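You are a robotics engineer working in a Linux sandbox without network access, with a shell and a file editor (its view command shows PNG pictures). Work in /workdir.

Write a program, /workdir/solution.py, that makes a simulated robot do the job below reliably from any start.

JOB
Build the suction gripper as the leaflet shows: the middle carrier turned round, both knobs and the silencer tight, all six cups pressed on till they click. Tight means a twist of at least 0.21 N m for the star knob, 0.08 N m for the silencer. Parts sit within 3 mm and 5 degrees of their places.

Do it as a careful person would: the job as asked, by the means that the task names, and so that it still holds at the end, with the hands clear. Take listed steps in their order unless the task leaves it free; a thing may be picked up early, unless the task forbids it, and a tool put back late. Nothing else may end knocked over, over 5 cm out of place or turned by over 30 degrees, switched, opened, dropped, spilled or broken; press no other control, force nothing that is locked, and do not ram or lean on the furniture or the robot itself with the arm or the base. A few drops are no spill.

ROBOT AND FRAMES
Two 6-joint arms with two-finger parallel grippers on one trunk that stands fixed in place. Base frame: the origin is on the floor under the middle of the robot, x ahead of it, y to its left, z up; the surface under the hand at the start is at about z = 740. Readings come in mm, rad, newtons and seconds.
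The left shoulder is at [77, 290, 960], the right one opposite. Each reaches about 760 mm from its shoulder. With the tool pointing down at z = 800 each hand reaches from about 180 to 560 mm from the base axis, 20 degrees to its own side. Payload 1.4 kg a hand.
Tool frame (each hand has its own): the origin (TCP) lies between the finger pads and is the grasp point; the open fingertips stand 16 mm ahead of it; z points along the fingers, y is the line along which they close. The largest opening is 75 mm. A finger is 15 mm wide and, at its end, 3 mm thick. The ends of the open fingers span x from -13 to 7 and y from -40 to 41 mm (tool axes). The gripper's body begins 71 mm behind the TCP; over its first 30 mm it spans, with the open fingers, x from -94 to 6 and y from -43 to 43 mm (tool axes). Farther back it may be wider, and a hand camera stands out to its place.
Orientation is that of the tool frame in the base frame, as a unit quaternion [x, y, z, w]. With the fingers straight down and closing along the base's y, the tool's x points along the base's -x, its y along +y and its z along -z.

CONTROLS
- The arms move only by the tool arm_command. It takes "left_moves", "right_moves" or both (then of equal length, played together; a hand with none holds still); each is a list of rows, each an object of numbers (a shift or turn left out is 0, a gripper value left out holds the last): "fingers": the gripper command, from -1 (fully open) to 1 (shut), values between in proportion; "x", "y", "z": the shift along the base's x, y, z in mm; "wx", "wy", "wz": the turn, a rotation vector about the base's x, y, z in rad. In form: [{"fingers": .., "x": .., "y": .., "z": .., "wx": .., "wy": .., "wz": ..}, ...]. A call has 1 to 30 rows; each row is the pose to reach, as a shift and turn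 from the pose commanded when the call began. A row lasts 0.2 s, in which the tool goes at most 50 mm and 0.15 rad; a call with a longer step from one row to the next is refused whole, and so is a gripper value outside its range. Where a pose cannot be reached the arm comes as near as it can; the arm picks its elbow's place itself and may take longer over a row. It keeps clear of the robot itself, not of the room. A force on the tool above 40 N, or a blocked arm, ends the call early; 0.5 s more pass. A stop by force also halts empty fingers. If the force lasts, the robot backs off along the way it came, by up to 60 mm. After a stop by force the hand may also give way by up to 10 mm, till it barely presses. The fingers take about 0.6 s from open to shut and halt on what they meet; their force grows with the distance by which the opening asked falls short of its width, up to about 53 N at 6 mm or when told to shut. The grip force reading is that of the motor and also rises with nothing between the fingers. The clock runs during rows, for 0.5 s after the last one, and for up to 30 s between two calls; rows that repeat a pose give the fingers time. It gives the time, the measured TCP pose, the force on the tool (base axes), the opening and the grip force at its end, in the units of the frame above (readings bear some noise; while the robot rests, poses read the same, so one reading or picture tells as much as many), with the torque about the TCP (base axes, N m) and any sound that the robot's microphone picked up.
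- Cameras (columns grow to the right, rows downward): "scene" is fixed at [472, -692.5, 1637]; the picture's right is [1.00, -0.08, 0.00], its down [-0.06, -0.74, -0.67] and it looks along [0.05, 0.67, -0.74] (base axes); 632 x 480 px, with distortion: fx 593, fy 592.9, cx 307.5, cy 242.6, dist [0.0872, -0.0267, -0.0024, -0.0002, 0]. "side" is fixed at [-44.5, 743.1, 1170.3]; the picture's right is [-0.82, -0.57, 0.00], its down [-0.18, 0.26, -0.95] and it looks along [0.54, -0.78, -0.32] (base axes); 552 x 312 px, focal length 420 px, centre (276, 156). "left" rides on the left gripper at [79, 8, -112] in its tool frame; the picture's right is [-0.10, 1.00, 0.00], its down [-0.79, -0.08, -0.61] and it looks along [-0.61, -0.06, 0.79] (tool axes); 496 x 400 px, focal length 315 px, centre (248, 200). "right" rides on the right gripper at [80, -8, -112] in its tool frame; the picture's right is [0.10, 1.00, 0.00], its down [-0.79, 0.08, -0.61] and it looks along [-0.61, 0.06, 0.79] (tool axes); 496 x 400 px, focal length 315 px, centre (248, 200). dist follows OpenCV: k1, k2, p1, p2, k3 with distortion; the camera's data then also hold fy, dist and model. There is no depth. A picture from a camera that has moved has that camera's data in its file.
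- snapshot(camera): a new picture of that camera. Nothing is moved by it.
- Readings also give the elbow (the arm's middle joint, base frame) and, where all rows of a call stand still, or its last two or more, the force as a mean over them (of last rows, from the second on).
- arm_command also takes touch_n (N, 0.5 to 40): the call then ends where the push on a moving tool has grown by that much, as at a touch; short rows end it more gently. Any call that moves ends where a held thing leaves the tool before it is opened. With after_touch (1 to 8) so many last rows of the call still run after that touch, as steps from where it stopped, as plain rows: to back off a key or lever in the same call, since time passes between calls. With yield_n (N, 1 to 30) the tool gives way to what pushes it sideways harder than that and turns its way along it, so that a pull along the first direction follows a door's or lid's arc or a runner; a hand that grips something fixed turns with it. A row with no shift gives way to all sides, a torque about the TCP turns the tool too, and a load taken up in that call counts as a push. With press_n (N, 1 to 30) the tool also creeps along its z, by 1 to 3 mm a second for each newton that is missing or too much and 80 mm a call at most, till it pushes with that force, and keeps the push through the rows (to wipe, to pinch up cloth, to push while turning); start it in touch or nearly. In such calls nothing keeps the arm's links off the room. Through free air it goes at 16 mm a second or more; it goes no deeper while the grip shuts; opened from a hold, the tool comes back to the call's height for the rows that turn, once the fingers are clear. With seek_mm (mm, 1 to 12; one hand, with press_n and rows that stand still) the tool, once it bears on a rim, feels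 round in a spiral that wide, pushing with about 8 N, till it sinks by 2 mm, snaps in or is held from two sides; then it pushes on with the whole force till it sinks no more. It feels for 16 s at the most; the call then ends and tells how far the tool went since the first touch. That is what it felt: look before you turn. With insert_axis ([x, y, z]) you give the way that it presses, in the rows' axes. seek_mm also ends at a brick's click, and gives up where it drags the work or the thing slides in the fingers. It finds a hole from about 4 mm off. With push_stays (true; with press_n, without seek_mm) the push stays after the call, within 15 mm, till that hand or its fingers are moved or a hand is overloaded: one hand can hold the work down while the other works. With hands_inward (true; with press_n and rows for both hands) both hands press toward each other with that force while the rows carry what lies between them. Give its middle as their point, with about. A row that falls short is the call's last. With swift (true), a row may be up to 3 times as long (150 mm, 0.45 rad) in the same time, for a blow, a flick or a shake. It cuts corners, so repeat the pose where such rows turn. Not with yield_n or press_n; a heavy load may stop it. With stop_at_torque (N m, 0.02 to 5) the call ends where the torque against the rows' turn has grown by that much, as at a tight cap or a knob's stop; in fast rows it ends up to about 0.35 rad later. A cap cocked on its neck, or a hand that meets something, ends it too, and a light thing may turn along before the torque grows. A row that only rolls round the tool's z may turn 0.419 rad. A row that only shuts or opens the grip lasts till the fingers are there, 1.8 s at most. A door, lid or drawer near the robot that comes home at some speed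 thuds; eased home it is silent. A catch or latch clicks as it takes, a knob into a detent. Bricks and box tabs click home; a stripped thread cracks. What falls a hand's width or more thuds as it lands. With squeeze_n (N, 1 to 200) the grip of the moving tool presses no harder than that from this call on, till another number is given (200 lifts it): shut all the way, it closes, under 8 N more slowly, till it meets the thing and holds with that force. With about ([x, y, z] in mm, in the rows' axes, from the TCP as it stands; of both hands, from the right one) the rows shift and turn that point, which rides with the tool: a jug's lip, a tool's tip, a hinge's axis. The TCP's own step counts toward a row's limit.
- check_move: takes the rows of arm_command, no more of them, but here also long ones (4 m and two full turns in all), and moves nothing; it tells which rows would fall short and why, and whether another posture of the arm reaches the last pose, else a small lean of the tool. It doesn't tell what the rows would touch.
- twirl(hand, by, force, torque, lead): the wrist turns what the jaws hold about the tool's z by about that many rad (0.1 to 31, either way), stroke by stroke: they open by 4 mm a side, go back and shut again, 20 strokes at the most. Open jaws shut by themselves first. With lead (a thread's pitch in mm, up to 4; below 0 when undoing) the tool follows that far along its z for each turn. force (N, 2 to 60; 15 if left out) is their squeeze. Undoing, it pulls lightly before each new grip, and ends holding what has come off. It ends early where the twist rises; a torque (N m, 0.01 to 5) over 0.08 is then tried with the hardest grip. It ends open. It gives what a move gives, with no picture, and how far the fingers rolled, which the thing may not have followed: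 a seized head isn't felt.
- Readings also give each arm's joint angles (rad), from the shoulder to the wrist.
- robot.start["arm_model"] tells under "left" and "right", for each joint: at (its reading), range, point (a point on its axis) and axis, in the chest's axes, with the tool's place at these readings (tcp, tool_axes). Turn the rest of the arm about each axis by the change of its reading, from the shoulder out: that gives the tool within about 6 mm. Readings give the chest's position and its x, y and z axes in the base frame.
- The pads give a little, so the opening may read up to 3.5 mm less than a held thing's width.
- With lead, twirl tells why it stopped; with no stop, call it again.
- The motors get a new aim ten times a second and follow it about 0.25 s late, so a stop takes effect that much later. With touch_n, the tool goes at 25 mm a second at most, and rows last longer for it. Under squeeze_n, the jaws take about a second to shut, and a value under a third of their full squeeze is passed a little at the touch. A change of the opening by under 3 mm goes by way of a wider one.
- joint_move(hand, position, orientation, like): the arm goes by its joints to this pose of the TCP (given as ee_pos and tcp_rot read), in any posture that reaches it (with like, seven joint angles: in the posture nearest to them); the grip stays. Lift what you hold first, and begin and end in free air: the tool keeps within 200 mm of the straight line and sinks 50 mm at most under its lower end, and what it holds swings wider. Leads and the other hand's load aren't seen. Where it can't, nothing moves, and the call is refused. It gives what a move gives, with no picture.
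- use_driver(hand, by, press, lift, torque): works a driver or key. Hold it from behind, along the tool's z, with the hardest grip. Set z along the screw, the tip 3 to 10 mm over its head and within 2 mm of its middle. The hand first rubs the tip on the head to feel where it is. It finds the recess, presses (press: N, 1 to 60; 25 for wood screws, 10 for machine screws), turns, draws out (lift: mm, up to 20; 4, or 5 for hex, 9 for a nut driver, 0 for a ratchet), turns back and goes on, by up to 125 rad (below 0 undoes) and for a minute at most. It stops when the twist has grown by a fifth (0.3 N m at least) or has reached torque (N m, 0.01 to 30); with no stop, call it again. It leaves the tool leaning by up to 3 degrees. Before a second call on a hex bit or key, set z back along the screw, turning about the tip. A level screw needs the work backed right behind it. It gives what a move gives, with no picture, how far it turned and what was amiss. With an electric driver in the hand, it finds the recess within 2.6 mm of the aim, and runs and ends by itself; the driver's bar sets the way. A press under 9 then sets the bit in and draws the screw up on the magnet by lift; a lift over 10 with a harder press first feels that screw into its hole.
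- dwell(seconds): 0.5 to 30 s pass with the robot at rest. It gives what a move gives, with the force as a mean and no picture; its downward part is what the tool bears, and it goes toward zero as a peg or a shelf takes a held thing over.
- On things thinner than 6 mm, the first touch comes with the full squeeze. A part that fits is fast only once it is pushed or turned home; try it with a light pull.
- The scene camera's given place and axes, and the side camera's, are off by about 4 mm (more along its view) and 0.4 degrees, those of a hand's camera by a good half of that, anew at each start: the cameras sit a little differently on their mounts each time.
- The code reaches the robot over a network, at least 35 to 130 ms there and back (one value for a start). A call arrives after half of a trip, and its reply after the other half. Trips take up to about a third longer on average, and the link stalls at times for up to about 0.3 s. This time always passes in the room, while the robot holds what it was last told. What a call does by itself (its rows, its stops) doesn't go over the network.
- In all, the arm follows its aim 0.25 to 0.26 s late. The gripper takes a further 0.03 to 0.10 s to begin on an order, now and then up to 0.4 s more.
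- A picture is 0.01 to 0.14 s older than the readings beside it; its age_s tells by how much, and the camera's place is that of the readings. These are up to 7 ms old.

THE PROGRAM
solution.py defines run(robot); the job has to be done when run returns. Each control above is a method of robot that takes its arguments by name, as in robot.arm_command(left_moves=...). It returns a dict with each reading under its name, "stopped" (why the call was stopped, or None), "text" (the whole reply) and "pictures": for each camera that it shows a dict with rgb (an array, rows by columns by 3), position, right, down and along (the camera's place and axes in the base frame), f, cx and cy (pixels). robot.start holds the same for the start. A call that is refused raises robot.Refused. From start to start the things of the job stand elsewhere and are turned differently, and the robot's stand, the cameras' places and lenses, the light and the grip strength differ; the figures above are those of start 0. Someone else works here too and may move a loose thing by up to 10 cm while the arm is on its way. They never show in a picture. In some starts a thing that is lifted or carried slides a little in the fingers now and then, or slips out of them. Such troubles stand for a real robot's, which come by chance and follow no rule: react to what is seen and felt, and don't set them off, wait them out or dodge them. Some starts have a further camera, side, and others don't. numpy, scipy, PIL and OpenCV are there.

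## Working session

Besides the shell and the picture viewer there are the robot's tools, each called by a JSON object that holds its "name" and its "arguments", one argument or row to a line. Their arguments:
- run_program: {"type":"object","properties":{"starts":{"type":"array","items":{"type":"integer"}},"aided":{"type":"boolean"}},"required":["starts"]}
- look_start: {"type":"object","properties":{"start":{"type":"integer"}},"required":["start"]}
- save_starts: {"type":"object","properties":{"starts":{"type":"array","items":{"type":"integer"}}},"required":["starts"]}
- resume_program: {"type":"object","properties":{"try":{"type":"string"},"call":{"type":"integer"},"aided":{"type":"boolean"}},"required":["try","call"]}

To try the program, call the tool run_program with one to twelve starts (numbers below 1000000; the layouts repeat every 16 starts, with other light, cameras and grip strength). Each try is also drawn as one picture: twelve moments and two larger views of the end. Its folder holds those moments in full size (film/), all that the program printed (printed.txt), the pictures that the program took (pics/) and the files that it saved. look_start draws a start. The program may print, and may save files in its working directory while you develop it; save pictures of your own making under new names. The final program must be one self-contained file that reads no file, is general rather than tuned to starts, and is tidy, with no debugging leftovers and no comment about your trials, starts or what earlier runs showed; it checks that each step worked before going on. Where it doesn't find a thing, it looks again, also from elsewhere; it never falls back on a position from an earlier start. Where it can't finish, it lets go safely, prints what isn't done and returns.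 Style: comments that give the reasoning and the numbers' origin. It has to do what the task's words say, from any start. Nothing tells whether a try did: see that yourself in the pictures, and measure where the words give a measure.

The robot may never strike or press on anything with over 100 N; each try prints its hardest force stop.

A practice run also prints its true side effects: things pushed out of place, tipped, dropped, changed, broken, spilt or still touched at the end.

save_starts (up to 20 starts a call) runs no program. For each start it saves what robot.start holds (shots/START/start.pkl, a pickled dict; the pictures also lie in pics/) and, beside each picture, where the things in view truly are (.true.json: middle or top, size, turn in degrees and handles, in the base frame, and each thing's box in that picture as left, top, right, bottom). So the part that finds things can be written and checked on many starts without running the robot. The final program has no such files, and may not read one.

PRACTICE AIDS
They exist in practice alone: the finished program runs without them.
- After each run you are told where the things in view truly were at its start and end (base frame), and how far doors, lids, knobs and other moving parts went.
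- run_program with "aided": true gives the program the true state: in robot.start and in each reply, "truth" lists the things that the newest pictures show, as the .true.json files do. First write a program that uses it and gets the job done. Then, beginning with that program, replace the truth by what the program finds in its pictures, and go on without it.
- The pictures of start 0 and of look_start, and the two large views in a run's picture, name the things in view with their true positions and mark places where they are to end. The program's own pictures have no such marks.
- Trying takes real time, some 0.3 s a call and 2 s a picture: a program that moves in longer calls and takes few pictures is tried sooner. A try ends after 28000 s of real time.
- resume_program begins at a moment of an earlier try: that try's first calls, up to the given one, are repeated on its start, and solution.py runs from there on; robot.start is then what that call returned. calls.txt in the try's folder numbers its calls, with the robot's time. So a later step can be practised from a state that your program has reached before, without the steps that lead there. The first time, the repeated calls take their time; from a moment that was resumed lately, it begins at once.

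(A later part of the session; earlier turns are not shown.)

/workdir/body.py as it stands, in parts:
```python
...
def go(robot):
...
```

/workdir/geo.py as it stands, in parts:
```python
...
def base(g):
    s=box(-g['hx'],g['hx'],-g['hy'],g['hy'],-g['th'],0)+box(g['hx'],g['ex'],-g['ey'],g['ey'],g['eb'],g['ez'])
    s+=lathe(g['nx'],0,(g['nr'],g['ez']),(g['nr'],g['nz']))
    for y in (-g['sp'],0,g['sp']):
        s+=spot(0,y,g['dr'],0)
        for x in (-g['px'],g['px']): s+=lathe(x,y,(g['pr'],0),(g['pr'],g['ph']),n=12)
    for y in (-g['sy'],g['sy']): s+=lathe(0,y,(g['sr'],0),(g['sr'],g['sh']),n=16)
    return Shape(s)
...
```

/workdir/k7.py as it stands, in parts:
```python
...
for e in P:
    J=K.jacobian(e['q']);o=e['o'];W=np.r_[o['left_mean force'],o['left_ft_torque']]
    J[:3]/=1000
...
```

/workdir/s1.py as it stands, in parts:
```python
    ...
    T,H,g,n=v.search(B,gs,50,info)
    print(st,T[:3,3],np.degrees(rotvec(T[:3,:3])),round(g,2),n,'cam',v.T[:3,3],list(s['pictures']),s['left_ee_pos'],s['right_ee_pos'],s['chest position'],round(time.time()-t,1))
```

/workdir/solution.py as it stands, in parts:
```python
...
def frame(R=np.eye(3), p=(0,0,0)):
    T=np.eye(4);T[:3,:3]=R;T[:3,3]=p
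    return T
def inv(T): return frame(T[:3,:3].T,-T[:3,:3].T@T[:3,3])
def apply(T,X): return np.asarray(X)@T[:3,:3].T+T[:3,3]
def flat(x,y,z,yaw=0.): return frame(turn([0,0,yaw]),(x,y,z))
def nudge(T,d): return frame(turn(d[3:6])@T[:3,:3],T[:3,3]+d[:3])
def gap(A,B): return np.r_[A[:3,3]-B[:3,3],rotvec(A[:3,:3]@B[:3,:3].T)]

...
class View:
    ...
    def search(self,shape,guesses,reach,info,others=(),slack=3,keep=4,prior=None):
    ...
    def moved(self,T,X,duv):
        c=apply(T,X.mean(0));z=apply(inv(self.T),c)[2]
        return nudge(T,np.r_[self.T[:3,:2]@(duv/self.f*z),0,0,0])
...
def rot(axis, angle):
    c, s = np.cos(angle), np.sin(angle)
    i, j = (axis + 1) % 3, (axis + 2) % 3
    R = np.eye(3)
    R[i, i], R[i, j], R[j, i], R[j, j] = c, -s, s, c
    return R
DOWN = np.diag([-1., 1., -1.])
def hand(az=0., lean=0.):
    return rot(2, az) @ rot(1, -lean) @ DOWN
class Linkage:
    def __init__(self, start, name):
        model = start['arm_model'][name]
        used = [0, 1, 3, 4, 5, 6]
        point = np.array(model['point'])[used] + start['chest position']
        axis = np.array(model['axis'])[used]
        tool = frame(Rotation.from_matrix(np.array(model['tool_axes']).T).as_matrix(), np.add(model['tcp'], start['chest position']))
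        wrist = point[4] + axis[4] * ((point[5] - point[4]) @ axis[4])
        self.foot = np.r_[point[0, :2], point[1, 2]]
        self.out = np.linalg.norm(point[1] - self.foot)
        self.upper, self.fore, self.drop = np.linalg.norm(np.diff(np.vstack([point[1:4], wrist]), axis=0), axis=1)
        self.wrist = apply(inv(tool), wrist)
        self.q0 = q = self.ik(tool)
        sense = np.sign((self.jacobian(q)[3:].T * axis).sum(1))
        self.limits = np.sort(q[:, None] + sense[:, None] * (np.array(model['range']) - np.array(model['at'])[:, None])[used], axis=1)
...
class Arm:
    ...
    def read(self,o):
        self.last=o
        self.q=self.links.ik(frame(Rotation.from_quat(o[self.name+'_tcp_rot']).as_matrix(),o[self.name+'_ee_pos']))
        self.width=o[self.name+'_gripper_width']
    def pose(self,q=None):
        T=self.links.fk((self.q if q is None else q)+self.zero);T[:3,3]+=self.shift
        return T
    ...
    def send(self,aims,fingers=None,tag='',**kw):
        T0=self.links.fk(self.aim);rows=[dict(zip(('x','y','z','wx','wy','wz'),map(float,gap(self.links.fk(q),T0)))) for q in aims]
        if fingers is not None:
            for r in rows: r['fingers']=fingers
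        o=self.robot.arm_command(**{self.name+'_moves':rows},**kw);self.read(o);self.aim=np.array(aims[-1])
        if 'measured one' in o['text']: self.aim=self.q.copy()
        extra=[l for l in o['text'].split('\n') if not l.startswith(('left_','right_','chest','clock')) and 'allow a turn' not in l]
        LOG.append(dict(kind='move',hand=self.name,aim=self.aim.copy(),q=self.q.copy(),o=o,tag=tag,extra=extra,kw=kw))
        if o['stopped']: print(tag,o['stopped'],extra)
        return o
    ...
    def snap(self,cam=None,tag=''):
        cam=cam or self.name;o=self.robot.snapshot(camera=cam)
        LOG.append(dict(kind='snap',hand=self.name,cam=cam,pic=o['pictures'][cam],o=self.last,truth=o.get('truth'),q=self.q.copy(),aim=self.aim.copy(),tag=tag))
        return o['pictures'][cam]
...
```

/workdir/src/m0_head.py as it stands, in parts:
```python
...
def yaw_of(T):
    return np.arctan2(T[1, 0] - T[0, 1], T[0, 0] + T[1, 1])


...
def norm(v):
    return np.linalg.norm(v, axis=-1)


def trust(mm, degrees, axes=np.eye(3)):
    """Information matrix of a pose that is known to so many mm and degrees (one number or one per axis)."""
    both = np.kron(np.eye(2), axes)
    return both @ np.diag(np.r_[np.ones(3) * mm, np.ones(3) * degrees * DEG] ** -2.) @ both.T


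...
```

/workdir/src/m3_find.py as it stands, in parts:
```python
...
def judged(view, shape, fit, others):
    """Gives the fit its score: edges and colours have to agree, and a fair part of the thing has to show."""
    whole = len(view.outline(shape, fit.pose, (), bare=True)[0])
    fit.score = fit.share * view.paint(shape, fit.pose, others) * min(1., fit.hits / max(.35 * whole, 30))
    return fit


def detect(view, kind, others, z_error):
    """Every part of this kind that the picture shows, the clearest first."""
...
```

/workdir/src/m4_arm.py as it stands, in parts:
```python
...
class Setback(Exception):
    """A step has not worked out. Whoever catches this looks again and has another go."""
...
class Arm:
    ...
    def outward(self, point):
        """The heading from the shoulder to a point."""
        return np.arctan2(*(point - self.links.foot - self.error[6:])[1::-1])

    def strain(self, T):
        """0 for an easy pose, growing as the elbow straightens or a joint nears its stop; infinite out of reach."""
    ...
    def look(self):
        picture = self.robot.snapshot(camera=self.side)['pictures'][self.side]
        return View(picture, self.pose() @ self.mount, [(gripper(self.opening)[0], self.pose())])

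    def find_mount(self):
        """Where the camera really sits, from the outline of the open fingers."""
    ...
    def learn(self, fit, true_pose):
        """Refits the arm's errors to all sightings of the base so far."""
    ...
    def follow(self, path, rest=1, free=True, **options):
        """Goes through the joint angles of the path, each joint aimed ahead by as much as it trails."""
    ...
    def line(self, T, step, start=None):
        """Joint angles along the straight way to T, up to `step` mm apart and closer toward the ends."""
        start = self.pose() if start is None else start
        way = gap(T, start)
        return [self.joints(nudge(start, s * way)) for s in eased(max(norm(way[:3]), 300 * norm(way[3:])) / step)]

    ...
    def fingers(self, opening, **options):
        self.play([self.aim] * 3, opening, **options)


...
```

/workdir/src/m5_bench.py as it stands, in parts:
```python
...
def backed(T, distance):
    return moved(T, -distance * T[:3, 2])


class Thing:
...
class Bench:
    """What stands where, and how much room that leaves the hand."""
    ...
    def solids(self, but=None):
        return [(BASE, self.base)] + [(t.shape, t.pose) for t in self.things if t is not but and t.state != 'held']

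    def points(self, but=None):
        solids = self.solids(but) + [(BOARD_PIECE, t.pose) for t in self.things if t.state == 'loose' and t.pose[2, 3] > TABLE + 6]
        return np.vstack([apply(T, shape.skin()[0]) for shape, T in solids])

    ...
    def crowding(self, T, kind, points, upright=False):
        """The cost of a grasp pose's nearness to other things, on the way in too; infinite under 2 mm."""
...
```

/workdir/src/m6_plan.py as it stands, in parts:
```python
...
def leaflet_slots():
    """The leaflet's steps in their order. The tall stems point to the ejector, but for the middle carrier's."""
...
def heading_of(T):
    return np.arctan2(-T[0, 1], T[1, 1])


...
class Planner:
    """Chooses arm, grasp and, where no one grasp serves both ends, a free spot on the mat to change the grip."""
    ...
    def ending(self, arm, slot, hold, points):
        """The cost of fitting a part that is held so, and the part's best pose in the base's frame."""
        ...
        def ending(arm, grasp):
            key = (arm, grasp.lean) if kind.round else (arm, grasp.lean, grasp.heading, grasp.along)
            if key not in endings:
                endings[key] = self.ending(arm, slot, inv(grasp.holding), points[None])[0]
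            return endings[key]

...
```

```bash
cd /workdir; cat > src/m7_job.py <<'E'


# ---------------------------------------------------------------- the job

class Job:
    def __init__(self, robot):
        self.robot, self.bench, self.slots = robot, Bench(), leaflet_slots()
        self.arms = [Arm(robot, side) for side in ('left', 'right')]
        self.planner = Planner(self.bench, self.arms)

    # -------- getting about

    def park(self, arm):
        """Takes the arm to its own side, clear of the other arm's work and of the scene camera's view."""
        if not arm.parked:
            T = flat(250, 450 if arm.side == 'left' else -450, 980) @ frame(DOWN)
            arm.follow(self.bench.way(arm, T) if self.bench.base is not None else arm.line(T, 30))
            arm.parked = True

    def travel(self, arm, T, opening=None):
        for other in self.arms:
            if other is not arm:
                self.park(other)
        arm.follow(self.bench.way(arm, T), rest=2, opening=opening)

    # -------- seeing

    def scene(self):
        for arm in self.arms:
            self.park(arm)
        return View(self.robot.snapshot(camera='scene')['pictures']['scene'])

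    def find_base(self):
        """The base is bolted on within both arms' reach, about square to the robot; all else is measured from it."""
        view = self.scene()
        guesses = [flat(500, 0, PLATE, yaw * DEG) for yaw in range(-12, 13, 4)]
        fit = view.search(BASE, guesses, 130., trust((80, 80, .01), (.01, .01, 10)))
        note('base', view, [(BASE, fit)])  #dev
        if fit.share < .45:
            raise Setback('the base was not found')
        self.bench.base = fit.pose
        return view

    def calibrate(self, arm):
        """Looks at the base from several postures, the first from high up, as the readings may be 30 mm off."""
        arm.find_mount()
        middle = self.bench.base[:3, 3]
        for k, (back, lean, roll, distance) in enumerate([(30, 25, 0, 140), (0, 30, 70, 110), (0, 30, -70, 110),
                                                          (0, 45, 0, 110), (110, 0, 0, 120)]):
            heading = arm.outward(middle)
            T = frame(hand(heading, lean * DEG) @ rot(2, roll * DEG), middle - back * rot(2, heading)[:, 0])
            self.travel(arm, backed(T, distance))
            view, first = arm.look(), not arm.sightings
            guesses = [nudge(self.bench.base, np.r_[0, 0, dz, 0, 0, a * DEG])
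                       for dz in ((-20, 0, 20) if first else (0,)) for a in ((-4, 0, 4) if k < 3 else (0,))]
            fit = view.search(BASE, guesses, 70. if first else 25., trust(20, 4), slack=5 if first else 3, prior=self.bench.base)
            note('calibrate', view, [(BASE, fit)], gap=gap(fit.pose, self.bench.base))  #dev
            if fit.share > .5:
                arm.learn(fit, self.bench.base)
        if len(arm.sightings) < 3:
            raise Setback('the %s camera does not make out the base' % arm.side)

    def survey(self, view, z_error):
        """Notes where the picture shows loose parts. A part in a new place stands in for one that it does not show."""
        for kind in KINDS:
            mine = [t for t in self.bench.things if t.kind is kind]
            unseen = [t for t in mine if t.state == 'loose']
            others = [(BASE, self.bench.base)] + [(t.shape, t.pose) for t in self.bench.things if t.state == 'mounted']
            fits, strangers = detect(view, kind, others, z_error), []
            note('survey ' + kind.name, view, [(kind.shape, f) for f in fits])  #dev
            for fit in fits:
                same = [t for t in unseen if norm(t.pose[:3, 3] - fit.pose[:3, 3]) < 15]
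                if same:
                    same[0].pose = fit.pose
                    unseen.remove(same[0])
                else:
                    strangers.append(fit)
            for fit in strangers:
                if len(mine) < kind.count:
                    mine.append(Thing(kind, fit.pose))
                    self.bench.things.append(mine[-1])
                elif unseen:
                    thing = min(unseen, key=lambda t: norm(t.pose[:3, 3] - fit.pose[:3, 3]))
                    thing.pose = fit.pose
                    unseen.remove(thing)

    def complete(self, kind):
        return sum(t.kind is kind for t in self.bench.things) == kind.count

    def search_bench(self):
        """The scene camera first; the hand cameras look behind the base if that leaves something unseen."""
        self.survey(self.scene(), .01)
        for arm, (x, y) in itertools.product(self.arms, [(440, 190), (540, 190), (440, 330)]):
            kinds = KINDS[:2] if arm.side == 'left' else KINDS[2:]
            if not all(self.complete(kind) for kind in kinds):
                at = np.array([x, y if arm.side == 'left' else -y, TABLE])
                self.travel(arm, backed(frame(hand(arm.outward(at), 15 * DEG), at), 190), 75)
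                self.survey(arm.look(), 1.5)

    def sight(self, arm, thing):
        """Looks at a loose thing from close by and mends its pose."""
        view, others = arm.look(), self.bench.solids(thing)
        turns = [0] if not thing.kind.period else [-20, 0, 20] if thing.kind.round else [-8, -4, 0, 4, 8]
        guesses = [thing.pose @ flat(0, 0, 0, a * DEG) for a in turns]
        fit = view.search(thing.shape, guesses, 12., trust((8, 8, 1.5), (.4, .4, 15)), others, slack=2)
        judged(view, thing.shape, fit, others)
        note('sight', view, [(thing.shape, fit)], gap=gap(fit.pose, thing.pose))  #dev
        if fit.score < .3:
            raise Setback('the %s is not where it was' % thing.kind.name)
        thing.pose = fit.pose

    def in_hand(self, arm, view):
        """Mends the pose of the load in the fingers. It can only have slid along the pads and turned between them."""
        kind, tool = arm.load.kind, arm.pose()
        T = tool @ arm.hold
        across = tool[:3, 1]
        axes = np.c_[np.cross(across, T[:3, 2]), across, T[:3, 2]]
        pads = frame(tool[:3, :3], apply(tool, PADS))
        spins = [-20, 0, 20] if kind is KNOBS else [0]
        guesses = [pads @ frame(rot(1, a * DEG)) @ inv(pads) @ T @ flat(0, 0, 0, b * DEG) for a in (0, -5, 5) for b in spins]
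        fit = view.search(kind.shape, guesses, 6., trust((3, .4, 3), (1.5, 2, 20 if kind is KNOBS else 1), axes), slack=1, prior=T)
        judged(view, kind.shape, fit, ())
        note('in hand', view, [(kind.shape, fit)], gap=gap(inv(tool) @ fit.pose, arm.hold))  #dev
        if fit.score < .25:
            raise Setback('the %s is not seen in the fingers' % kind.name)
        arm.hold = inv(tool) @ fit.pose

    def sight_base(self, arm, view):
        """The base's pose as this arm sees it now: what the calibration leaves over is in it."""
        others = [(t.shape, t.pose) for t in self.bench.things if t.state == 'mounted']
        if arm.load:
            others.append((arm.load.shape, arm.pose() @ arm.hold))
        fit = view.search(BASE, [self.bench.base], 6., trust(3, .5), others, slack=1)
        note('base', view, [(BASE, fit)], gap=gap(fit.pose, self.bench.base))  #dev
        if fit.share < .35:
            raise Setback('the base is not seen well')
        return fit.pose

    # -------- taking and leaving

    def pick(self, arm, thing, grasp):
        kind = thing.kind
        T = thing.pose @ grasp.closing
        self.travel(arm, backed(T, HOVER), kind.width + 14)
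        for distance in (22, 0):
            before = thing.pose
            self.sight(arm, thing)
            T = moved(T, thing.pose[:3, 3] - before[:3, 3]) if kind.round else thing.pose @ grasp.closing
            if arm.strain(T) == np.inf or self.bench.crowding(T, kind, self.bench.points(thing)) == np.inf:
                raise Setback('the %s needs another grasp' % kind.name)
            arm.go(backed(T, distance), within=None if distance else 1.)
        hold = inv(T) @ thing.pose @ grasp.closing @ inv(grasp.holding) if not kind.round else None
        settled = T @ inv(grasp.closing) @ grasp.holding
        hold = inv(moved(settled, arm.pose()[:3, 3] - T[:3, 3])) @ thing.pose
        hold[1, 3] = 0
        arm.fingers(0)
        note('grip', width=arm.opening, force=arm.reply[arm.side + '_finger_force'], miss=gap(arm.pose(), T))  #dev
        if not kind.width - 7 < arm.opening < kind.width + 3:
            raise Setback('the fingers have missed the %s' % kind.name)
        arm.load, arm.hold, thing.state = thing, hold, 'held'
        arm.go(moved(arm.pose(), UP * 25), step=6.)
        self.in_hand(arm, arm.look())

    def release(self, arm, state):
        """Opens the fingers and draws them up and off the load."""
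        thing = arm.load
        arm.follow([arm.q], rest=0, free=False)     # takes the pressure off, so the hand does not dip as it opens
        thing.pose, thing.state, arm.load = arm.pose() @ arm.hold, state, None
        arm.fingers(thing.kind.width + 14)
        arm.go(backed(arm.pose(), 45), step=8.)

    def put_down(self, arm, spot):
        def tool():
            return (flat(*spot[:3, 3], arm.outward(spot[:3, 3]) - heading_of(inv(arm.hold))) if arm.load.kind.round else spot) @ inv(arm.hold)

        self.travel(arm, moved(tool(), UP * 25))
        self.in_hand(arm, arm.look())
        arm.go(moved(tool(), -UP * 4), step=5., free=False)
        thing = arm.load
        note('down', miss=gap(arm.pose(), tool()))  #dev
        self.release(arm, 'loose')
        thing.pose = flat(*thing.pose[:2, 3], TABLE, yaw_of(thing.pose))

    def fetch(self, slot):
        """Gets a part for the slot into a hand that can fit it."""
        for _ in range(4):
            plan = self.planner.plan(slot, [t for t in self.bench.things if t.kind is slot.kind and t.state == 'loose'])
            if not plan:
                raise Setback('no %s is within reach' % slot.kind.name)
            arm, thing, grasp, spot = plan
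            note('plan', side=arm.side, at=thing.pose[:2, 3], lean=grasp.lean / DEG, tilt=np.arcsin(grasp.closing[2, 1]) / DEG, spot=spot is not None and spot[:2, 3])  #dev
            self.pick(arm, thing, grasp)
            if spot is None:
                return arm
            self.put_down(arm, spot)
        raise Setback('the %s cannot be brought into a good grip' % slot.kind.name)

    # -------- fitting

    def line_up(self, arm, goal):
        """Looks at load and base together; gives the tool pose at which the load would sit at the goal."""
        view = arm.look()
        self.in_hand(arm, view)
        seat = self.sight_base(arm, view) @ goal
        if arm.load.kind.round:
            seat = seat @ flat(0, 0, 0, yaw_of(inv(seat) @ arm.pose() @ arm.hold))
        note('off', off=gap(arm.pose() @ arm.hold, seat))  #dev
        return seat @ inv(arm.hold)

    def set_on(self, arm, slot):
        cost, goal = self.planner.ending(arm, slot, arm.hold, self.bench.points())
        if cost == np.inf:
            raise Setback('the %s is held badly' % slot.kind.name)
        self.travel(arm, moved(self.bench.base @ goal @ inv(arm.hold), UP * (slot.rise + 22)))
        T = self.line_up(arm, goal)
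        arm.go(moved(T, UP * (slot.rise + 5)), step=5., within=.6)
        checkpoint(self, 'above ' + slot.name)  #dev
        for _ in range(6):
            T = self.line_up(arm, goal)
            arm.go(moved(T, UP * (slot.rise + 4)), within=.5)
            note('aimed', miss=gap(arm.pose(), T))  #dev
            arm.go(moved(T, -UP * 6), step=2.5, free=False, rest=2)
            note('lowered', miss=gap(arm.pose(), T), force=arm.reply.get(arm.side + '_mean force'))  #dev
            T = self.line_up(arm, goal)
            if gap(arm.pose(), T)[2] < 2 or slot.kind.round:
                return T
            arm.go(moved(T, UP * (slot.rise + 6)), step=5.)
        raise Setback('the %s does not go on' % slot.name)

    def mount(self, slot):
        arm = self.fetch(slot)
        checkpoint(self, 'held ' + slot.name)  #dev
        self.set_on(arm, slot)
        slot.thing = arm.load
        self.release(arm, 'mounted')
        slot.thing.pose = self.bench.base @ slot.pose

    def prepare(self):
        view = self.find_base()
        self.survey(view, .01)
        for arm in self.arms[::-1]:
            self.calibrate(arm)
        if not all(self.complete(kind) for kind in KINDS):
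            self.search_bench()
E
cat > src/z_dev.py <<'E'


# ---------------------------------------------------------------- dev harness
import pickle, base64, time, traceback
np.set_printoptions(precision=1, suppress=True, linewidth=200)
LOG, CALLS, T0 = [], [0], time.time()
RESUME = None
def shape_name(s):
    return next((k for k, v in globals().items() if v is s), None)
def note(tag, view=None, items=(), quiet=False, **data):
    e = dict(tag=tag, call=CALLS[0], **data)
    if view is not None:
        e.update(pic=view.call, pose=view.pose, cover=[(shape_name(s) or LAST_OPENING[0], T) for s, T in view.cover],
                 items=[(shape_name(s), f.pose, f.share, f.hits, f.score) for s, f in items])
    LOG.append(e)
    if not quiet:
        def show(k, v):
            if isinstance(v, np.ndarray) and v.shape == (6,) and k in ('gap', 'miss', 'off'): return str(v * [1, 1, 1, 57.3, 57.3, 57.3])
            return '%.2f' % v if isinstance(v, float) else str(np.array(v) if isinstance(v, list) else v)
        LINES.append('%d %s %s %s' % (CALLS[0], tag, ' '.join('(%.2f %d %.2f)' % (f.share, f.hits, f.score) for _, f in items), ' '.join(k + '=' + show(k, v) for k, v in data.items())))
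LINES, LAST_OPENING = [], [75]
_init = View.__init__
def _view_init(self, picture, *a, **k):
    _init(self, picture, *a, **k); self.call = picture.get('call')
View.__init__ = _view_init
class Spy:
    def __init__(self, robot):
        self.robot, self.Refused, self.start = robot, robot.Refused, dict(robot.start)
        if RESUME: self.start.update(RESUME['start'])
        LOG.append(dict(tag='start', call=0, reply={k: v for k, v in self.start.items() if k != 'pictures'}))
    def __getattr__(self, name):
        def call(**kw):
            CALLS[0] += 1
            o = getattr(self.robot, name)(**kw)
            for c, p in o.get('pictures', {}).items():
                p['call'] = (CALLS[0], c)
            for s in ('left', 'right'):
                if s + '_moves' in kw: LAST_OPENING[0] = o[s + '_gripper_width']
            r = dict(o); r['pictures'] = {c: {k: (cv2.imencode('.png', v)[1] if k == 'rgb' else v) for k, v in p.items()} for c, p in o.get('pictures', {}).items()}
            LOG.append(dict(tag='call', call=CALLS[0], name=name, kw=kw, reply=r))
            extra = [l for l in o.get('text', '').split('\n') if l and not l.startswith(('left_', 'right_', 'chest', 'clock')) and 'allow a turn' not in l]
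            if name != 'snapshot' and (extra or o.get('stopped')): LINES.append('%d   >> %s | %s' % (CALLS[0], o.get('stopped'), ' | '.join(extra)))
            return o
        return call
def checkpoint(job, tag):
    th = job.bench.things
    def plain(o, skip): return {k: v for k, v in vars(o).items() if k not in skip}
    state = dict(start={k: job.robot.start[k] for k in ('arm_model', 'chest position')}, base=job.bench.base, call=CALLS[0],
                 things=[(KINDS.index(t.kind), plain(t, ('kind', 'shape'))) for t in th],
                 slots=[th.index(s.thing) if s.thing else None for s in job.slots],
                 arms=[(plain(a, ('robot', 'links', 'load', 'reply')), th.index(a.load) if a.load else None) for a in job.arms])
    LOG.append(dict(tag='checkpoint', name=tag, call=CALLS[0], state=pickle.dumps(state)))
    LINES.append('%d == %s  (%.0f s)' % (CALLS[0], tag, time.time() - T0))
def restored(robot):
    job = Job(robot)
    job.bench.base = RESUME['base']; th = job.bench.things; CALLS[0] = RESUME['call']
    for k, d in RESUME['things']:
        th.append(Thing(KINDS[k], None)); vars(th[-1]).update(d)
    for s, i in zip(job.slots, RESUME['slots']): s.thing = None if i is None else th[i]
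    for a, (d, i) in zip(job.arms, RESUME['arms']):
        vars(a).update(d); a.load = None if i is None else th[i]
    return job
_run = globals().get('run')
def run(robot):
    if RESUME and 'left_ee_pos' not in robot.start: robot.start.update(RESUME['reply'])
    try: body(Spy(robot))
    except Exception: LINES.append(traceback.format_exc()); print(LINES[-1][-900:])
    finally:
        pickle.dump(LOG, open('log.pkl', 'wb')); open('lines.txt', 'w').write('\n'.join(LINES) + '\n')
        print('calls', CALLS[0], 'real %.0f s' % (time.time() - T0))
def body(robot): _run(robot)
E
cat > build.py <<'E'
"""build.py final | build.py dev [body.py [run checkpoint]]"""
import sys,os,pickle,base64
src=''.join(open('src/'+f).read() for f in sorted(os.listdir('src')) if f[0]=='m')
if sys.argv[1]=='final':
    src=''.join(l for l in src.splitlines(True) if not l.rstrip().endswith('#dev'))
else:
    src+=open('src/z_dev.py').read()
    if len(sys.argv)>2 and sys.argv[2]!='-': src+=open(sys.argv[2]).read()
    if len(sys.argv)>3:
        L=pickle.load(open(f'runs/{sys.argv[3]}/log.pkl','rb'))
        c=[e for e in L if e['tag']=='checkpoint' and (e['name']==sys.argv[4] or str(e['call'])==sys.argv[4])][-1]
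        st=pickle.loads(c['state']);r=[e['reply'] for e in L if e['call']<=c['call'] and 'left_ee_pos' in e.get('reply',{})][-1]
        st['reply']={k:v for k,v in r.items() if k not in('pictures','truth','arm_model')}
        src+='RESUME=pickle.loads(base64.b64decode(%r))\n'%base64.b64encode(pickle.dumps(st))
        print('resume',sys.argv[3],'call',c['call'])
compile(src,'solution.py','exec');open('solution.py','w').write(src)
E
cat > b1.py <<'E'
def body(robot):
    job=Job(robot);job.prepare();checkpoint(job,'prepared')
    for slot in job.slots[:4]:
        job.mount(slot);checkpoint(job,'done '+slot.name)
    for a in job.arms: job.park(a)
E
python3 - <<'E'
s=open('/workdir/src/m7_job.py').read()
s=s.replace("        hold = inv(T) @ thing.pose @ grasp.closing @ inv(grasp.holding) if not kind.round else None\n","")
open('/workdir/src/m7_job.py','w').write(s)
E
python3 build.py dev b1.py; wc -l solution.py
```

```text
1236 solution.py
```

{"name": "run_program", "arguments": {
  "starts": [0,2],
  "aided": true
}}

```text
start 0: the program ran to its end; ended at 376 s after 212 calls; force stops 0; side effects: none; picture: runs/007_start0/film.png
truly, at the start (base frame, mm): cup carrier middle [486.0, 157.0, 766.0], turned 10.0 degrees; cup carrier middle [448.0, 229.0, 766.0], turned -22.0 degrees; cup carrier middle [408.0, 332.0, 766.0], turned 17.0 degrees; clamp bar middle [540.0, 316.0, 746.0], turned -83.0 degrees; large suction cup middle [442.0, -176.0, 762.0], turned -92.0 degrees; small suction cup middle [394.0, -174.0, 759.0], turned -92.0 degrees; large suction cup middle [440.0, -221.0, 762.0], turned -92.0 degrees; small suction cup middle [392.0, -219.0, 759.0], turned -92.0 degrees; large suction cup middle [439.0, -266.0,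 762.0], turned -92.0 degrees; small suction cup middle [391.0, -264.0, 759.0], turned -92.0 degrees; star knob middle [539.0, -184.0, 751.0], turned -99.0 degrees; star knob middle [568.0, -117.0, 751.0], turned -106.0 degrees; silencer middle [671.0, -294.0, 762.0], turned -81.0 degrees; peg board middle [416.0, -220.0, 748.0], turned -92.0 degrees
truly, at the end (base frame, mm): cup carrier middle [500.0, 80.0, 826.0], turned 0.0 degrees; cup carrier middle [500.0, 30.0, 826.0], turned 180.0 degrees; cup carrier middle [500.0, -21.0, 826.0], turned 0.0 degrees; clamp bar middle [500.0, 31.0, 822.0], turned 90.0 degrees; large suction cup middle [442.0, -176.0, 762.0], turned -92.0 degrees; small suction cup middle [394.0, -174.0, 759.0], turned -92.0 degrees; large suction cup middle [440.0, -221.0, 762.0], turned -92.0 degrees; small suction cup middle [392.0, -219.0, 759.0], turned -92.0 degrees; large suction cup middle [439.0, -266.0, 762.0], turned -92.0 degrees; small suction cup middle [391.0, -264.0, 759.0], turned -92.0 degrees; star knob middle [539.0, -184.0, 751.0], turned -99.0 degrees; star knob middle [568.0, -117.0, 751.0], turned -106.0 degrees; silencer middle [671.0, -294.0, 762.0], turned -81.0 degrees; peg board middle [416.0, -220.0, 748.0], turned -92.0 degrees
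calls 212 real 379 s

start 2: the program ran to its end; ended at 366 s after 223 calls; force stops 0; side effects: grip bar is still touched; picture: runs/007_start2/film.png
truly, at the start (base frame, mm): cup carrier middle [369.0, 161.0, 766.0], turned -4.0 degrees; cup carrier middle [377.0, 264.0, 766.0], turned 23.0 degrees; cup carrier middle [462.0, 339.0, 766.0], turned 9.0 degrees; clamp bar middle [568.0, 270.0, 746.0], turned -98.0 degrees; large suction cup middle [376.0, -93.0, 762.0], turned -56.0 degrees; small suction cup middle [336.0, -120.0, 759.0], turned -56.0 degrees; large suction cup middle [401.0, -130.0, 762.0], turned -56.0 degrees; small suction cup middle [361.0, -157.0, 759.0], turned -56.0 degrees; large suction cup middle [426.0, -167.0, 762.0], turned -56.0 degrees; small suction cup middle [387.0, -194.0, 759.0], turned -56.0 degrees; star knob middle [620.0, -96.0, 751.0], turned -121.0 degrees; star knob middle [696.0, -215.0, 751.0], turned -51.0 degrees; silencer middle [700.0, -292.0, 762.0], turned -113.0 degrees; peg board middle [381.0, -144.0, 748.0], turned -56.0 degrees
truly, at the end (base frame, mm): cup carrier middle [500.0, -20.0, 826.0], turned 0.0 degrees; cup carrier middle [500.0, 30.0, 826.0], turned -180.0 degrees; cup carrier middle [500.0, 80.0, 826.0], turned 0.0 degrees; clamp bar middle [499.0, 33.0, 849.0], turned 91.0 degrees; large suction cup middle [376.0, -93.0, 762.0], turned -56.0 degrees; small suction cup middle [336.0, -120.0, 759.0], turned -56.0 degrees; large suction cup middle [401.0, -130.0, 762.0], turned -56.0 degrees; small suction cup middle [361.0, -157.0, 759.0], turned -56.0 degrees; large suction cup middle [426.0, -167.0, 762.0], turned -56.0 degrees; small suction cup middle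 [387.0, -194.0, 759.0], turned -56.0 degrees; star knob middle [620.0, -96.0, 751.0], turned -121.0 degrees; star knob middle [696.0, -215.0, 751.0], turned -51.0 degrees; silencer middle [700.0, -292.0, 762.0], turned -113.0 degrees; peg board middle [381.0, -144.0, 748.0], turned -56.0 degrees; gripper leaflet middle [848.0, 99.0, 873.0], turned -108.0 degrees
Traceback (most recent call last):
  File "solution.py", line 1226, in run
    try: body(Spy(robot))
         ~~~~^^^^^^^^^^^^
  File "solution.py", line 1235, in body
    job.mount(slot);checkpoint(job,'done '+slot.name)
    ~~~~~~~~~^^^^^^
  File "solution.py", line 1149, in mount
    self.set_on(arm, slot)
    ~~~~~~~~~~~^^^^^^^^^^^
  File "solution.py", line 1144, in set_on
    raise Setback('the %s does not go on' % slot.name)
<run_path>.Setback: the clamp bar does not go on

calls 223 real 369 s
```

```bash
cd /workdir; cut -c1-170 runs/007_start0/lines.txt; tail -50 runs/007_start2/lines.txt | cut -c1-170
```

```text
3 base (0.89 326 0.00) 
3 survey clamp bar (0.93 114 0.71) 
3 survey cup carrier (0.77 99 0.67) (0.76 102 0.65) 
3 survey large suction cup (0.94 76 0.88) (0.89 73 0.86) (0.91 75 0.86) 
3 survey small suction cup (0.77 46 0.68) (0.85 55 0.65) (0.72 42 0.62) 
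3 survey star knob (0.87 59 0.67) (0.87 62 0.66) 
3 survey silencer (0.94 67 0.80) 
4 mount (0.87 299 0.00) gap=[ 4.5 -1.  -4.6 -0.1 -0.3 -0. ]
6 calibrate (0.87 727 0.00) gap=[ -5.8 -11.8 -10.9  -2.    2.6   0.3]
6 learn  side=right error=[ -0.6  -4.5  -4.1 -48.5  -0.9  -4.9 -10.6   0.3  -0.2] miss=0.61
8 calibrate (0.82 690 0.00) gap=[ 1.2  0.2 -0.8  0.1 -0.2 -0.5]
8 learn  side=right error=[ -1.4  -0.6   5.8 -59.9   1.3  -0.5 -10.6   0.4   4.5] miss=4.05
10 calibrate (0.82 696 0.00) gap=[ 1.1  0.9  0.3 -0.1  0.   0.3]
10 learn  side=right error=[  3.7   3.   11.1 -69.2  -1.6  -7.  -10.1  -1.9   7. ] miss=6.80
12 calibrate (0.72 694 0.00) gap=[-0.5 -1.6 -0.1  0.2 -0.1 -0.4]
12 learn  side=right error=[  6.2   4.8   0.7 -60.   -1.8  -7.6  -9.8  -3.    5.3] miss=12.79
13   >> None | right hand out of reach, approached as far as the arm can: row 19 (row 19: joint 4 at its end (1 is at the shoulder); short by 6.0 mm and 0.035 rad)
14 calibrate (0.83 676 0.00) gap=[ 0.5 -0.9  0.3 -0.5  0.5  0.2]
14 learn  side=right error=[  2.2   3.5   0.8 -61.2   0.2  -4.8 -11.4  -1.8   4.4] miss=21.23
15 mount (0.81 254 0.00) gap=[-3.   0.3  3.  -0.1 -0.2 -0. ]
18 calibrate (0.83 678 0.00) gap=[  2.2 -23.3  18.9  -4.4  -5.   -0.2]
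18 learn  side=left error=[ 0.5  6.9  7.7 99.  20.1 -5.4 27.8 -2.7  2.4] miss=2.62
20 calibrate (0.80 687 0.00) gap=[ 1.9  0.4  2.1  0.4 -0.  -0.1]
20 learn  side=left error=[-7.9  7.4  7.3 97.2 20.6  5.1 28.6  0.8  1.2] miss=9.93
22 calibrate (0.79 657 0.00) gap=[-0.2  0.4  0.2 -0.7 -0.1  0.2]
22 learn  side=left error=[ -9.6   6.7   7.5 100.1  23.7   4.5  29.4   0.2   1.3] miss=15.77
24 calibrate (0.74 692 0.00) gap=[-1.4 -0.3  0.3  0.  -0.5 -0.2]
24 learn  side=left error=[ -9.8   6.5   1.5 108.4  23.4   5.8  29.9   0.4   0.1] miss=22.30
26 calibrate (0.85 617 0.00) gap=[-2.3  1.2 -0.9  0.2  0.7  0.1]
26 learn  side=left error=[-11.5  -5.   20.4  98.7  24.9   7.   32.8  -0.9   0.7] miss=34.32
28 survey clamp bar (0.93 114 0.71) 
28 survey cup carrier (0.76 102 0.66) (0.76 98 0.66) 
28 survey large suction cup (0.90 74 0.85) (0.91 74 0.83) (0.94 76 0.83) 
28 survey small suction cup (0.75 43 0.68) (0.84 56 0.68) (0.74 45 0.66) 
28 survey star knob (0.87 62 0.66) (0.85 58 0.65) 
28 survey silencer (0.93 66 0.75) 
30 survey clamp bar (0.65 208 0.53) 
30 survey cup carrier (0.82 224 0.73) (0.78 269 0.68) (0.73 116 0.45) 
30 survey large suction cup  
30 survey small suction cup  
30 survey star knob  
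30 survey silencer  
30 == prepared  (99 s)
30 plan  direct=1.10 take=[ 0. inf] final=1.10
30 plan  side=left at=[411.1 330.3] lean=25.00 tilt=0.00 spot=False
32 sight (0.74 282 0.69) gap=[ 0.3  2.5  2.9  0.3 -0.7 -0. ]
34 sight (0.70 301 0.63) gap=[-0.5 -0.5  0.  -0.   0.1  0. ]
40 grip  width=21.80 force=53.00 miss=[ 0.9  0.1 -0.5 -0.4 -0.3 -0.3]
42 in hand (0.66 277 0.61) gap=[ 0.2  0.1  0.5 -0.3  0.7 -0.1]
42 == held right carrier  (118 s)
44 in hand (0.61 254 0.56) gap=[-0.2  0.2  0.2 -0.5 -0.1  0.1]
44 base (0.76 665 0.00) gap=[ 2.9 -1.7  0.5 -0.3 -0.3  0.2]
44 off  off=[-6.6  4.1 26.6  1.2  1.   0.1]
49 == above right carrier  (130 s)
50 in hand (0.67 280 0.62) gap=[ 0.1  0.1 -0.2 -0.2 -0.1  0.1]
50 base (0.75 683 0.00) gap=[ 3.7 -0.6  2.3 -0.4 -0.4  0.2]
50 off  off=[-0.8  1.  15.4  0.6  0.1  0.1]
55 aimed  miss=[ 1.4 -2.7 15.  -0.5 -0.5 -0.1]
56 lowered  miss=[ 1.6  0.5 -2.3 -0.4 -0.7  0.2] force=[ 0.1 -0.6  3. ]
57 in hand (0.62 261 0.59) gap=[ 1.1 -0.2  0.   0.4  1.2  0.2]
57 base (0.76 740 0.00) gap=[ 3.1 -0.3  0.1 -0.4 -0.3  0.2]
57 off  off=[ 1.4 -0.1 -0.5 -0.8  0.4 -0.1]
60 == done right carrier  (143 s)
60 plan  direct=inf take=[ 0. inf] final=0.00
60 plan  side=left at=[452.2 228.1] lean=20.00 tilt=0.00 spot=[410. 240.]
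62 sight (0.78 300 0.69) gap=[-0.1  1.1  1.5 -0.1  0.1  0.1]
64 sight (0.75 398 0.68) gap=[-0.3 -2.3  1.2  0.3 -0.1 -0.1]
70 grip  width=21.80 force=53.10 miss=[-1.   0.8 -0.4  0.1  0.2  0.2]
72 in hand (0.73 312 0.61) gap=[ 0.5 -0.  -1.1  0.4 -0.4 -0.1]
74 in hand (0.68 293 0.56) gap=[ 0.   0.   0.8 -0.1  0.4 -0.1]
75 down  miss=[-3.6  1.4  1.   0.2  0.4 -0.1]
78 plan  direct=0.00 take=[0.  2.4] final=0.00
78 plan  side=left at=[406.6 241.2] lean=20.00 tilt=0.00 spot=False
81 sight (0.82 296 0.73) gap=[-0.7 -1.3  1.   0.3  0.1 -0. ]
83 sight (0.78 342 0.72) gap=[-1.  -1.6  0.3  0.1  0.1 -0.1]
85 grip  width=21.60 force=53.60 miss=[-0.6 -0.4 -0.2  0.1 -0.1  0.1]
87 in hand (0.69 295 0.61) gap=[-0.4 -0.1 -1.1  0.4 -0.   0. ]
87 == held middle carrier  (188 s)
90 in hand (0.64 273 0.56) gap=[-0.1  0.2  0.2 -0.5 -0.1  0. ]
90 base (0.73 665 0.00) gap=[ 1.8 -2.2  0.5 -0.  -0.1  0.2]
90 off  off=[-8.   5.6 28.   1.3  1.4 -0.2]
95 == above middle carrier  (209 s)
96 in hand (0.68 291 0.60) gap=[ 0.1  0.  -0.2  0.1  0.  -0. ]
96 base (0.71 678 0.00) gap=[ 2.3 -2.2  1.7 -0.1 -0.4  0.1]
96 off  off=[-1.6 -0.2 12.9  0.2  0.4  0. ]
101 aimed  miss=[-0.5  1.6 14.   0.2  0.4 -0.1]
102 lowered  miss=[ 0.7 -0.4 -2.2 -0.2 -0.3  0.1] force=[-0.   0.6  2.5]
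103 in hand (0.70 301 0.65) gap=[ 0.4  0.1 -0.4  0.   0.2 -0. ]
103 base (0.78 797 0.00) gap=[ 1.5 -2.8 -0.5 -0.1 -0.1 -0. ]
103 off  off=[ 1.1  0.2  0.3 -0.1 -0.3  0.1]
106 == done middle carrier  (221 s)
106 plan  direct=15.53 take=[13.6  inf] final=1.10
106 plan  side=left at=[490.3 155.9] lean=5.00 tilt=-21.00 spot=False
108 sight (0.81 386 0.73) gap=[ 0.7  0.5  2.7 -0.4  0.   0.2]
110 sight (0.73 413 0.59) gap=[-0.9 -2.   0.8 -0.   0.2 -0.3]
116 grip  width=23.80 force=53.00 miss=[ 1.9 -0.4  3.4 -0.8 -0.7  0. ]
118 in hand (0.65 320 0.50) gap=[ 0.2  0.8  3.7 -4.   0.4 -0.2]
118 == held left carrier  (237 s)
120 in hand (0.64 319 0.47) gap=[-0.1  0.2  0.3 -0.3 -0.1 -0. ]
120 base (0.86 473 0.00) gap=[ 3.6 -3.   1.8  0.   0.3 -0. ]
120 off  off=[-5.3  2.3 12.   0.9  0.7  0. ]
125 == above left carrier  (250 s)
126 in hand (0.66 324 0.49) gap=[-0.3 -0.1  0.2  0.5 -0.6 -0.1]
126 base (0.64 418 0.00) gap=[ 0.2 -1.4  3.5  1.2 -2.3  0.4]
126 off  off=[ 0.9  0.6 12.3 -1.2  2.8 -0.5]
131 aimed  miss=[ 0.8 -0.5 15.5 -0.1 -0.3  0.3]
132 lowered  miss=[ 1.4 -0.4  4.2 -0.  -0.4  0.1] force=[ 2.9 -1.5  5.4]
133 in hand (0.73 361 0.56) gap=[ 0.8 -0.3 -0.6  1.5  2.4  0.4]
133 base (0.84 494 0.00) gap=[ 3.4 -2.3 -0.6 -0.1  0.   0. ]
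133 off  off=[-2.8  0.2  9.9 -0.3 -0.3 -0.2]
135 in hand (0.73 358 0.56) gap=[-0.3 -0.1  0.3  0.1 -0.2 -0. ]
135 base (0.88 519 0.00) gap=[ 3.6 -0.4  0.5 -0.   0.3  0.2]
135 off  off=[-1.4  0.3 14.5 -0.1 -0.3 -0.4]
136 aimed  miss=[-0.1  0.1 14.6  0.  -0.1  0. ]
137 lowered  miss=[ 1.7  0.2 -2.1 -0.1 -0.5  0.1] force=[-4.6  1.4  1.4]
138 in hand (0.73 363 0.61) gap=[ 0.1  0.1 -0.2 -0.2  0.2  0.1]
138 base (0.85 484 0.00) gap=[ 4.3 -0.3 -0.5  0.1 -0.1  0.3]
138 off  off=[ 1.2  0.1 -1.  -0.1  0.1 -0.1]
141 == done left carrier  (275 s)
141 plan  direct=0.06 take=[ 0. inf] final=0.06
141 plan  side=left at=[544.6 315.5] lean=20.00 tilt=0.00 spot=False
143 sight (0.98 394 0.90) gap=[ 2.7  0.5  5.2  0.3 -0.2  0.5]
145 sight (0.98 325 0.94) gap=[-0.4  1.  -0.1  0.2  0.  -0.2]
149 grip  width=17.50 force=53.00 miss=[-2.4 -0.3 -0.6 -0.1  0.6 -0.3]
151 in hand (0.97 228 0.94) gap=[-1.8  0.1  1.6 -0.4  0.1 -0.1]
151 == held clamp bar  (291 s)
154 in hand (0.85 197 0.84) gap=[-1.6 -0.   1.4  0.1  0.2 -0.1]
154 base (0.69 248 0.00) gap=[ 4.  -3.5  2.  -0.1 -0.2  0.2]
154 off  off=[-8.4  4.4 37.4  1.1  1.  -0.1]
159 == above clamp bar  (306 s)
160 in hand (0.86 204 0.85) gap=[-2.2 -0.1  0.7  0.1  0.6  0.1]
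160 base (0.68 236 0.00) gap=[ 3.7 -3.6  0.2  0.1 -0.1  0.4]
160 off  off=[ 0.3 -3.8 25.7  0.4 -0.  -0.5]
165 aimed  miss=[-0.4  0.4 26.2  0.3  0.1 -0.1]
166 lowered  miss=[-0.1  1.4 20.3 -0.3 -0.5  0.1] force=[ 1.3 -0.3 11.4]
167 in hand (0.80 194 0.80) gap=[-0.9 -0.1  0.6  0.1  0.8 -0. ]
167 base (0.69 201 0.00) gap=[ 4.9 -1.1 -2.6  0.  -0.   0.3]
167 off  off=[-1.1 -2.3 22.9  0.6 -0.5  0.2]
169 in hand (0.79 189 0.79) gap=[-0.1 -0.   0.2  0.1  0.  -0. ]
169 base (0.57 212 0.00) gap=[ 4.5 -0.3  0.1  0.1  0.1  0.2]
169 off  off=[ 0.2  0.7 28.1  0.1  0.1  0.3]
174 aimed  miss=[-0.2  0.7 26.3  0.1  0.2  0.2]
175 lowered  miss=[-0.7 -0.8 19.8 -0.5 -0.9  0.1] force=[ 2.6 -1.1 11.5]
176 in hand (0.77 186 0.76) gap=[-0.  -0.   0.1  0.2  1.  -0. ]
176 base (0.78 192 0.00) gap=[ 3.1 -2.9 -2.9 -0.1 -0.1  0.1]
176 off  off=[ 1.   1.5 22.9  0.7 -0.6  0.2]
178 in hand (0.78 187 0.77) gap=[ 0.5 -0.  -0.3  0.1 -0.1 -0.1]
178 base (0.58 214 0.00) gap=[ 4.4 -1.   2.1 -0.1 -0.   0.2]
178 off  off=[-2.2  1.6 24.7  0.3  0.   0.2]
179 aimed  miss=[-0.1 -0.2 27.3 -0.4 -0.2 -0.1]
180 lowered  miss=[ 0.4 -1.3 18.2 -0.5 -0.6 -0.3] force=[ 1.7 -0.4 10.5]
181 in hand (0.75 182 0.74) gap=[ 0.1  0.  -0.   0.1  1.1 -0.1]
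181 base (0.73 195 0.00) gap=[ 3.6 -1.8 -2.8 -0.1 -0.2  0.1]
181 off  off=[ 1.3 -0.6 23.1  0.7 -0.4 -0.1]
183 in hand (0.72 174 0.68) gap=[ 0.2 -0.  -0.2 -0.   0.   0. ]
183 base (0.62 216 0.00) gap=[ 4.2 -0.6  1.8 -0.2 -0.1  0.2]
183 off  off=[-2.6  0.4 23.8  0.4  0.4 -0.1]
188 aimed  miss=[-2.1  0.8 26.1 -0.1  0.6  0.1]
189 lowered  miss=[-1.1 -0.6 18.3 -0.4 -0.3 -0.2] force=[ 1.8  0.  12.2]
190 in hand (0.79 190 0.79) gap=[ 0.5  0.  -0.1  0.1  1.  -0.1]
190 base (0.80 183 0.00) gap=[ 3.  -2.6 -3.1 -0.3 -0.1 -0. ]
190 off  off=[ 0.2  1.7 23.1  0.6 -0.2  0.2]
192 in hand (0.82 187 0.77) gap=[ 4.7 -0.1 -1.7 -0.   0.4  0.1]
192 base (0.64 212 0.00) gap=[ 3.5 -0.7  1.5 -0.2 -0.2  0.4]
192 off  off=[ 2.   2.8 31.4 -0.2 -0.5 -0.2]
197 aimed  miss=[ 2.3  0.1 28.1 -0.4 -0.2  0. ]
198 lowered  miss=[ 1.7 -2.7 18.2 -0.7 -1.6 -0.1] force=[ 3.2 -0.1 11.6]
199 in hand (0.79 192 0.79) gap=[-1.4  0.2 -0.4  0.1  0.9 -0.1]
199 base (0.78 187 0.00) gap=[ 2.1 -3.3 -3.  -0.1 -0.1  0.4]
199 off  off=[ 3.7 -1.6 23.8  0.2 -1.5  0. ]
201 in hand (0.83 200 0.83) gap=[ 0.8  0.  -0.5 -0.1 -0.1  0.1]
201 base (0.67 179 0.00) gap=[ 2.4 -0.9  0.5 -0.1 -0.   0.5]
201 off  off=[-0.3 -2.  23.6 -0.1 -0.   0.1]
206 aimed  miss=[-0.1 -2.  31.  -0.3 -0.1 -0.2]
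207 lowered  miss=[ 1.3 -1.  -1.7 -0.3 -0.3  0.2] force=[ 1.8 -0.8  4.2]
208 in hand (0.75 189 0.72) gap=[-4.8 -0.1  2.3 -0.   1.1  0.1]
208 base (0.58 202 0.00) gap=[ 3.7 -0.  -1.   0.1  0.1  0.2]
208 off  off=[ 0.1 -7.2 -0.2  0.6 -0.5  0.3]
211 == done clamp bar  (376 s)
185 lowered  miss=[ 1.1  0.7 21.9 -0.3 -1.   0.4] force=[ 2.3 -2.1 11.2]
186 in hand (0.94 222 0.92) gap=[ 0.1 -0.  -0.1  0.1  0.4 -0. ]
186 base (0.78 186 0.00) gap=[ 2.1 -1.2 -2.   0.4 -0.   0.5]
186 off  off=[ 1.6 -0.3 24.  -0.  -1.1  0.7]
188 in hand (0.95 223 0.94) gap=[-0.4 -0.   0.4  0.1  0.1 -0. ]
188 base (0.73 195 0.00) gap=[ 2.2 -2.2 -0.1  0.1 -0.3  0.8]
188 off  off=[-0.6  2.1 25.3  0.5  0.4 -0.3]
193 aimed  miss=[-1.2 -0.7 27.5 -0.1  0.1 -0.4]
194 lowered  miss=[ 0.4  0.6 22.  -0.3 -0.6 -0. ] force=[ 4.3 -2.4 13.3]
195 in hand (0.90 220 0.88) gap=[ 0.  -0.  -0.2  0.   0.4 -0. ]
195 base (0.77 185 0.00) gap=[ 2.2 -0.9 -1.9  0.1 -0.1  0.3]
195 off  off=[ 0.5 -0.8 23.9  0.1 -0.7  0.5]
197 in hand (0.90 211 0.90) gap=[ 2.6 -0.1 -0.1 -0.   1.   0.2]
197 base (0.68 186 0.00) gap=[ 2.4 -1.9 -0.   0.2 -0.4  0.9]
197 off  off=[-2.1  5.5 26.   1.1  0.7 -0.6]
202 aimed  miss=[-3.3  0.9 24.9  0.4  0.5 -0.3]
203 lowered  miss=[-1.1  2.  20.9 -0.3 -0.3  0.5] force=[ 1.8 -0.9 11.4]
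204 in hand (0.94 224 0.92) gap=[-1.   0.1 -0.7  0.2 -0.1 -0.4]
204 base (0.73 169 0.00) gap=[ 1.7 -1.5 -2.2  0.  -0.2  0.3]
204 off  off=[-0.2  0.9 24.2 -0.2 -0.2  1.3]
206 in hand (0.91 220 0.89) gap=[-0.3  0.   0.2  0.   0.1 -0. ]
206 base (0.75 178 0.00) gap=[ 0.4 -2.   1.1  0.3 -0.1  0.2]
206 off  off=[-1.3  0.9 24.2  0.3  0.6  0.1]
211 aimed  miss=[-2.8  1.4 27.6  0.4  0.3 -0.1]
212 lowered  miss=[ 1.6 -0.1 20.9 -0.5 -0.9 -0. ] force=[ 2.3 -1.3 11.4]
213 in hand (0.91 223 0.89) gap=[-0.6 -0.   0.3 -0.   0.4  0.1]
213 base (0.73 176 0.00) gap=[ 1.6 -1.5 -2.1  0.1 -0.2  0.4]
213 off  off=[ 0.7 -1.4 24.1  0.  -0.9 -0.3]
215 in hand (0.89 217 0.88) gap=[ 0.  -0.   0.1  0.   0.  -0. ]
215 base (0.74 199 0.00) gap=[ 2.1 -2.  -0.9  0.1 -0.3  0.9]
215 off  off=[-0.4  2.4 32.7 -0.  -0.1 -0.5]
220 aimed  miss=[ 0.2  1.8 29.3  0.2 -0.  -0.2]
221 lowered  miss=[-0.1 -1.2 24.9 -0.6 -1.2  0. ] force=[ 1.9  0.1 14.6]
222 in hand (0.92 210 0.92) gap=[ 4.  -0.1  1.5  0.1  1.6  0.3]
222 base (0.70 160 0.00) gap=[-0.  -2.8 -1.3  0.4  0.   0.3]
222 off  off=[ 2.3  2.7 22.5  0.7 -1.5  0.4]
Traceback (most recent call last):
  File "solution.py", line 1226, in run
    try: body(Spy(robot))
         ~~~~^^^^^^^^^^^^
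  File "solution.py", line 1235, in body
    job.mount(slot);checkpoint(job,'done '+slot.name)
    ~~~~~~~~~^^^^^^
  File "solution.py", line 1149, in mount
    self.set_on(arm, slot)
    ~~~~~~~~~~~^^^^^^^^^^^
  File "solution.py", line 1144, in set_on
    raise Setback('the %s does not go on' % slot.name)
<run_path>.Setback: the clamp bar does not go on
```

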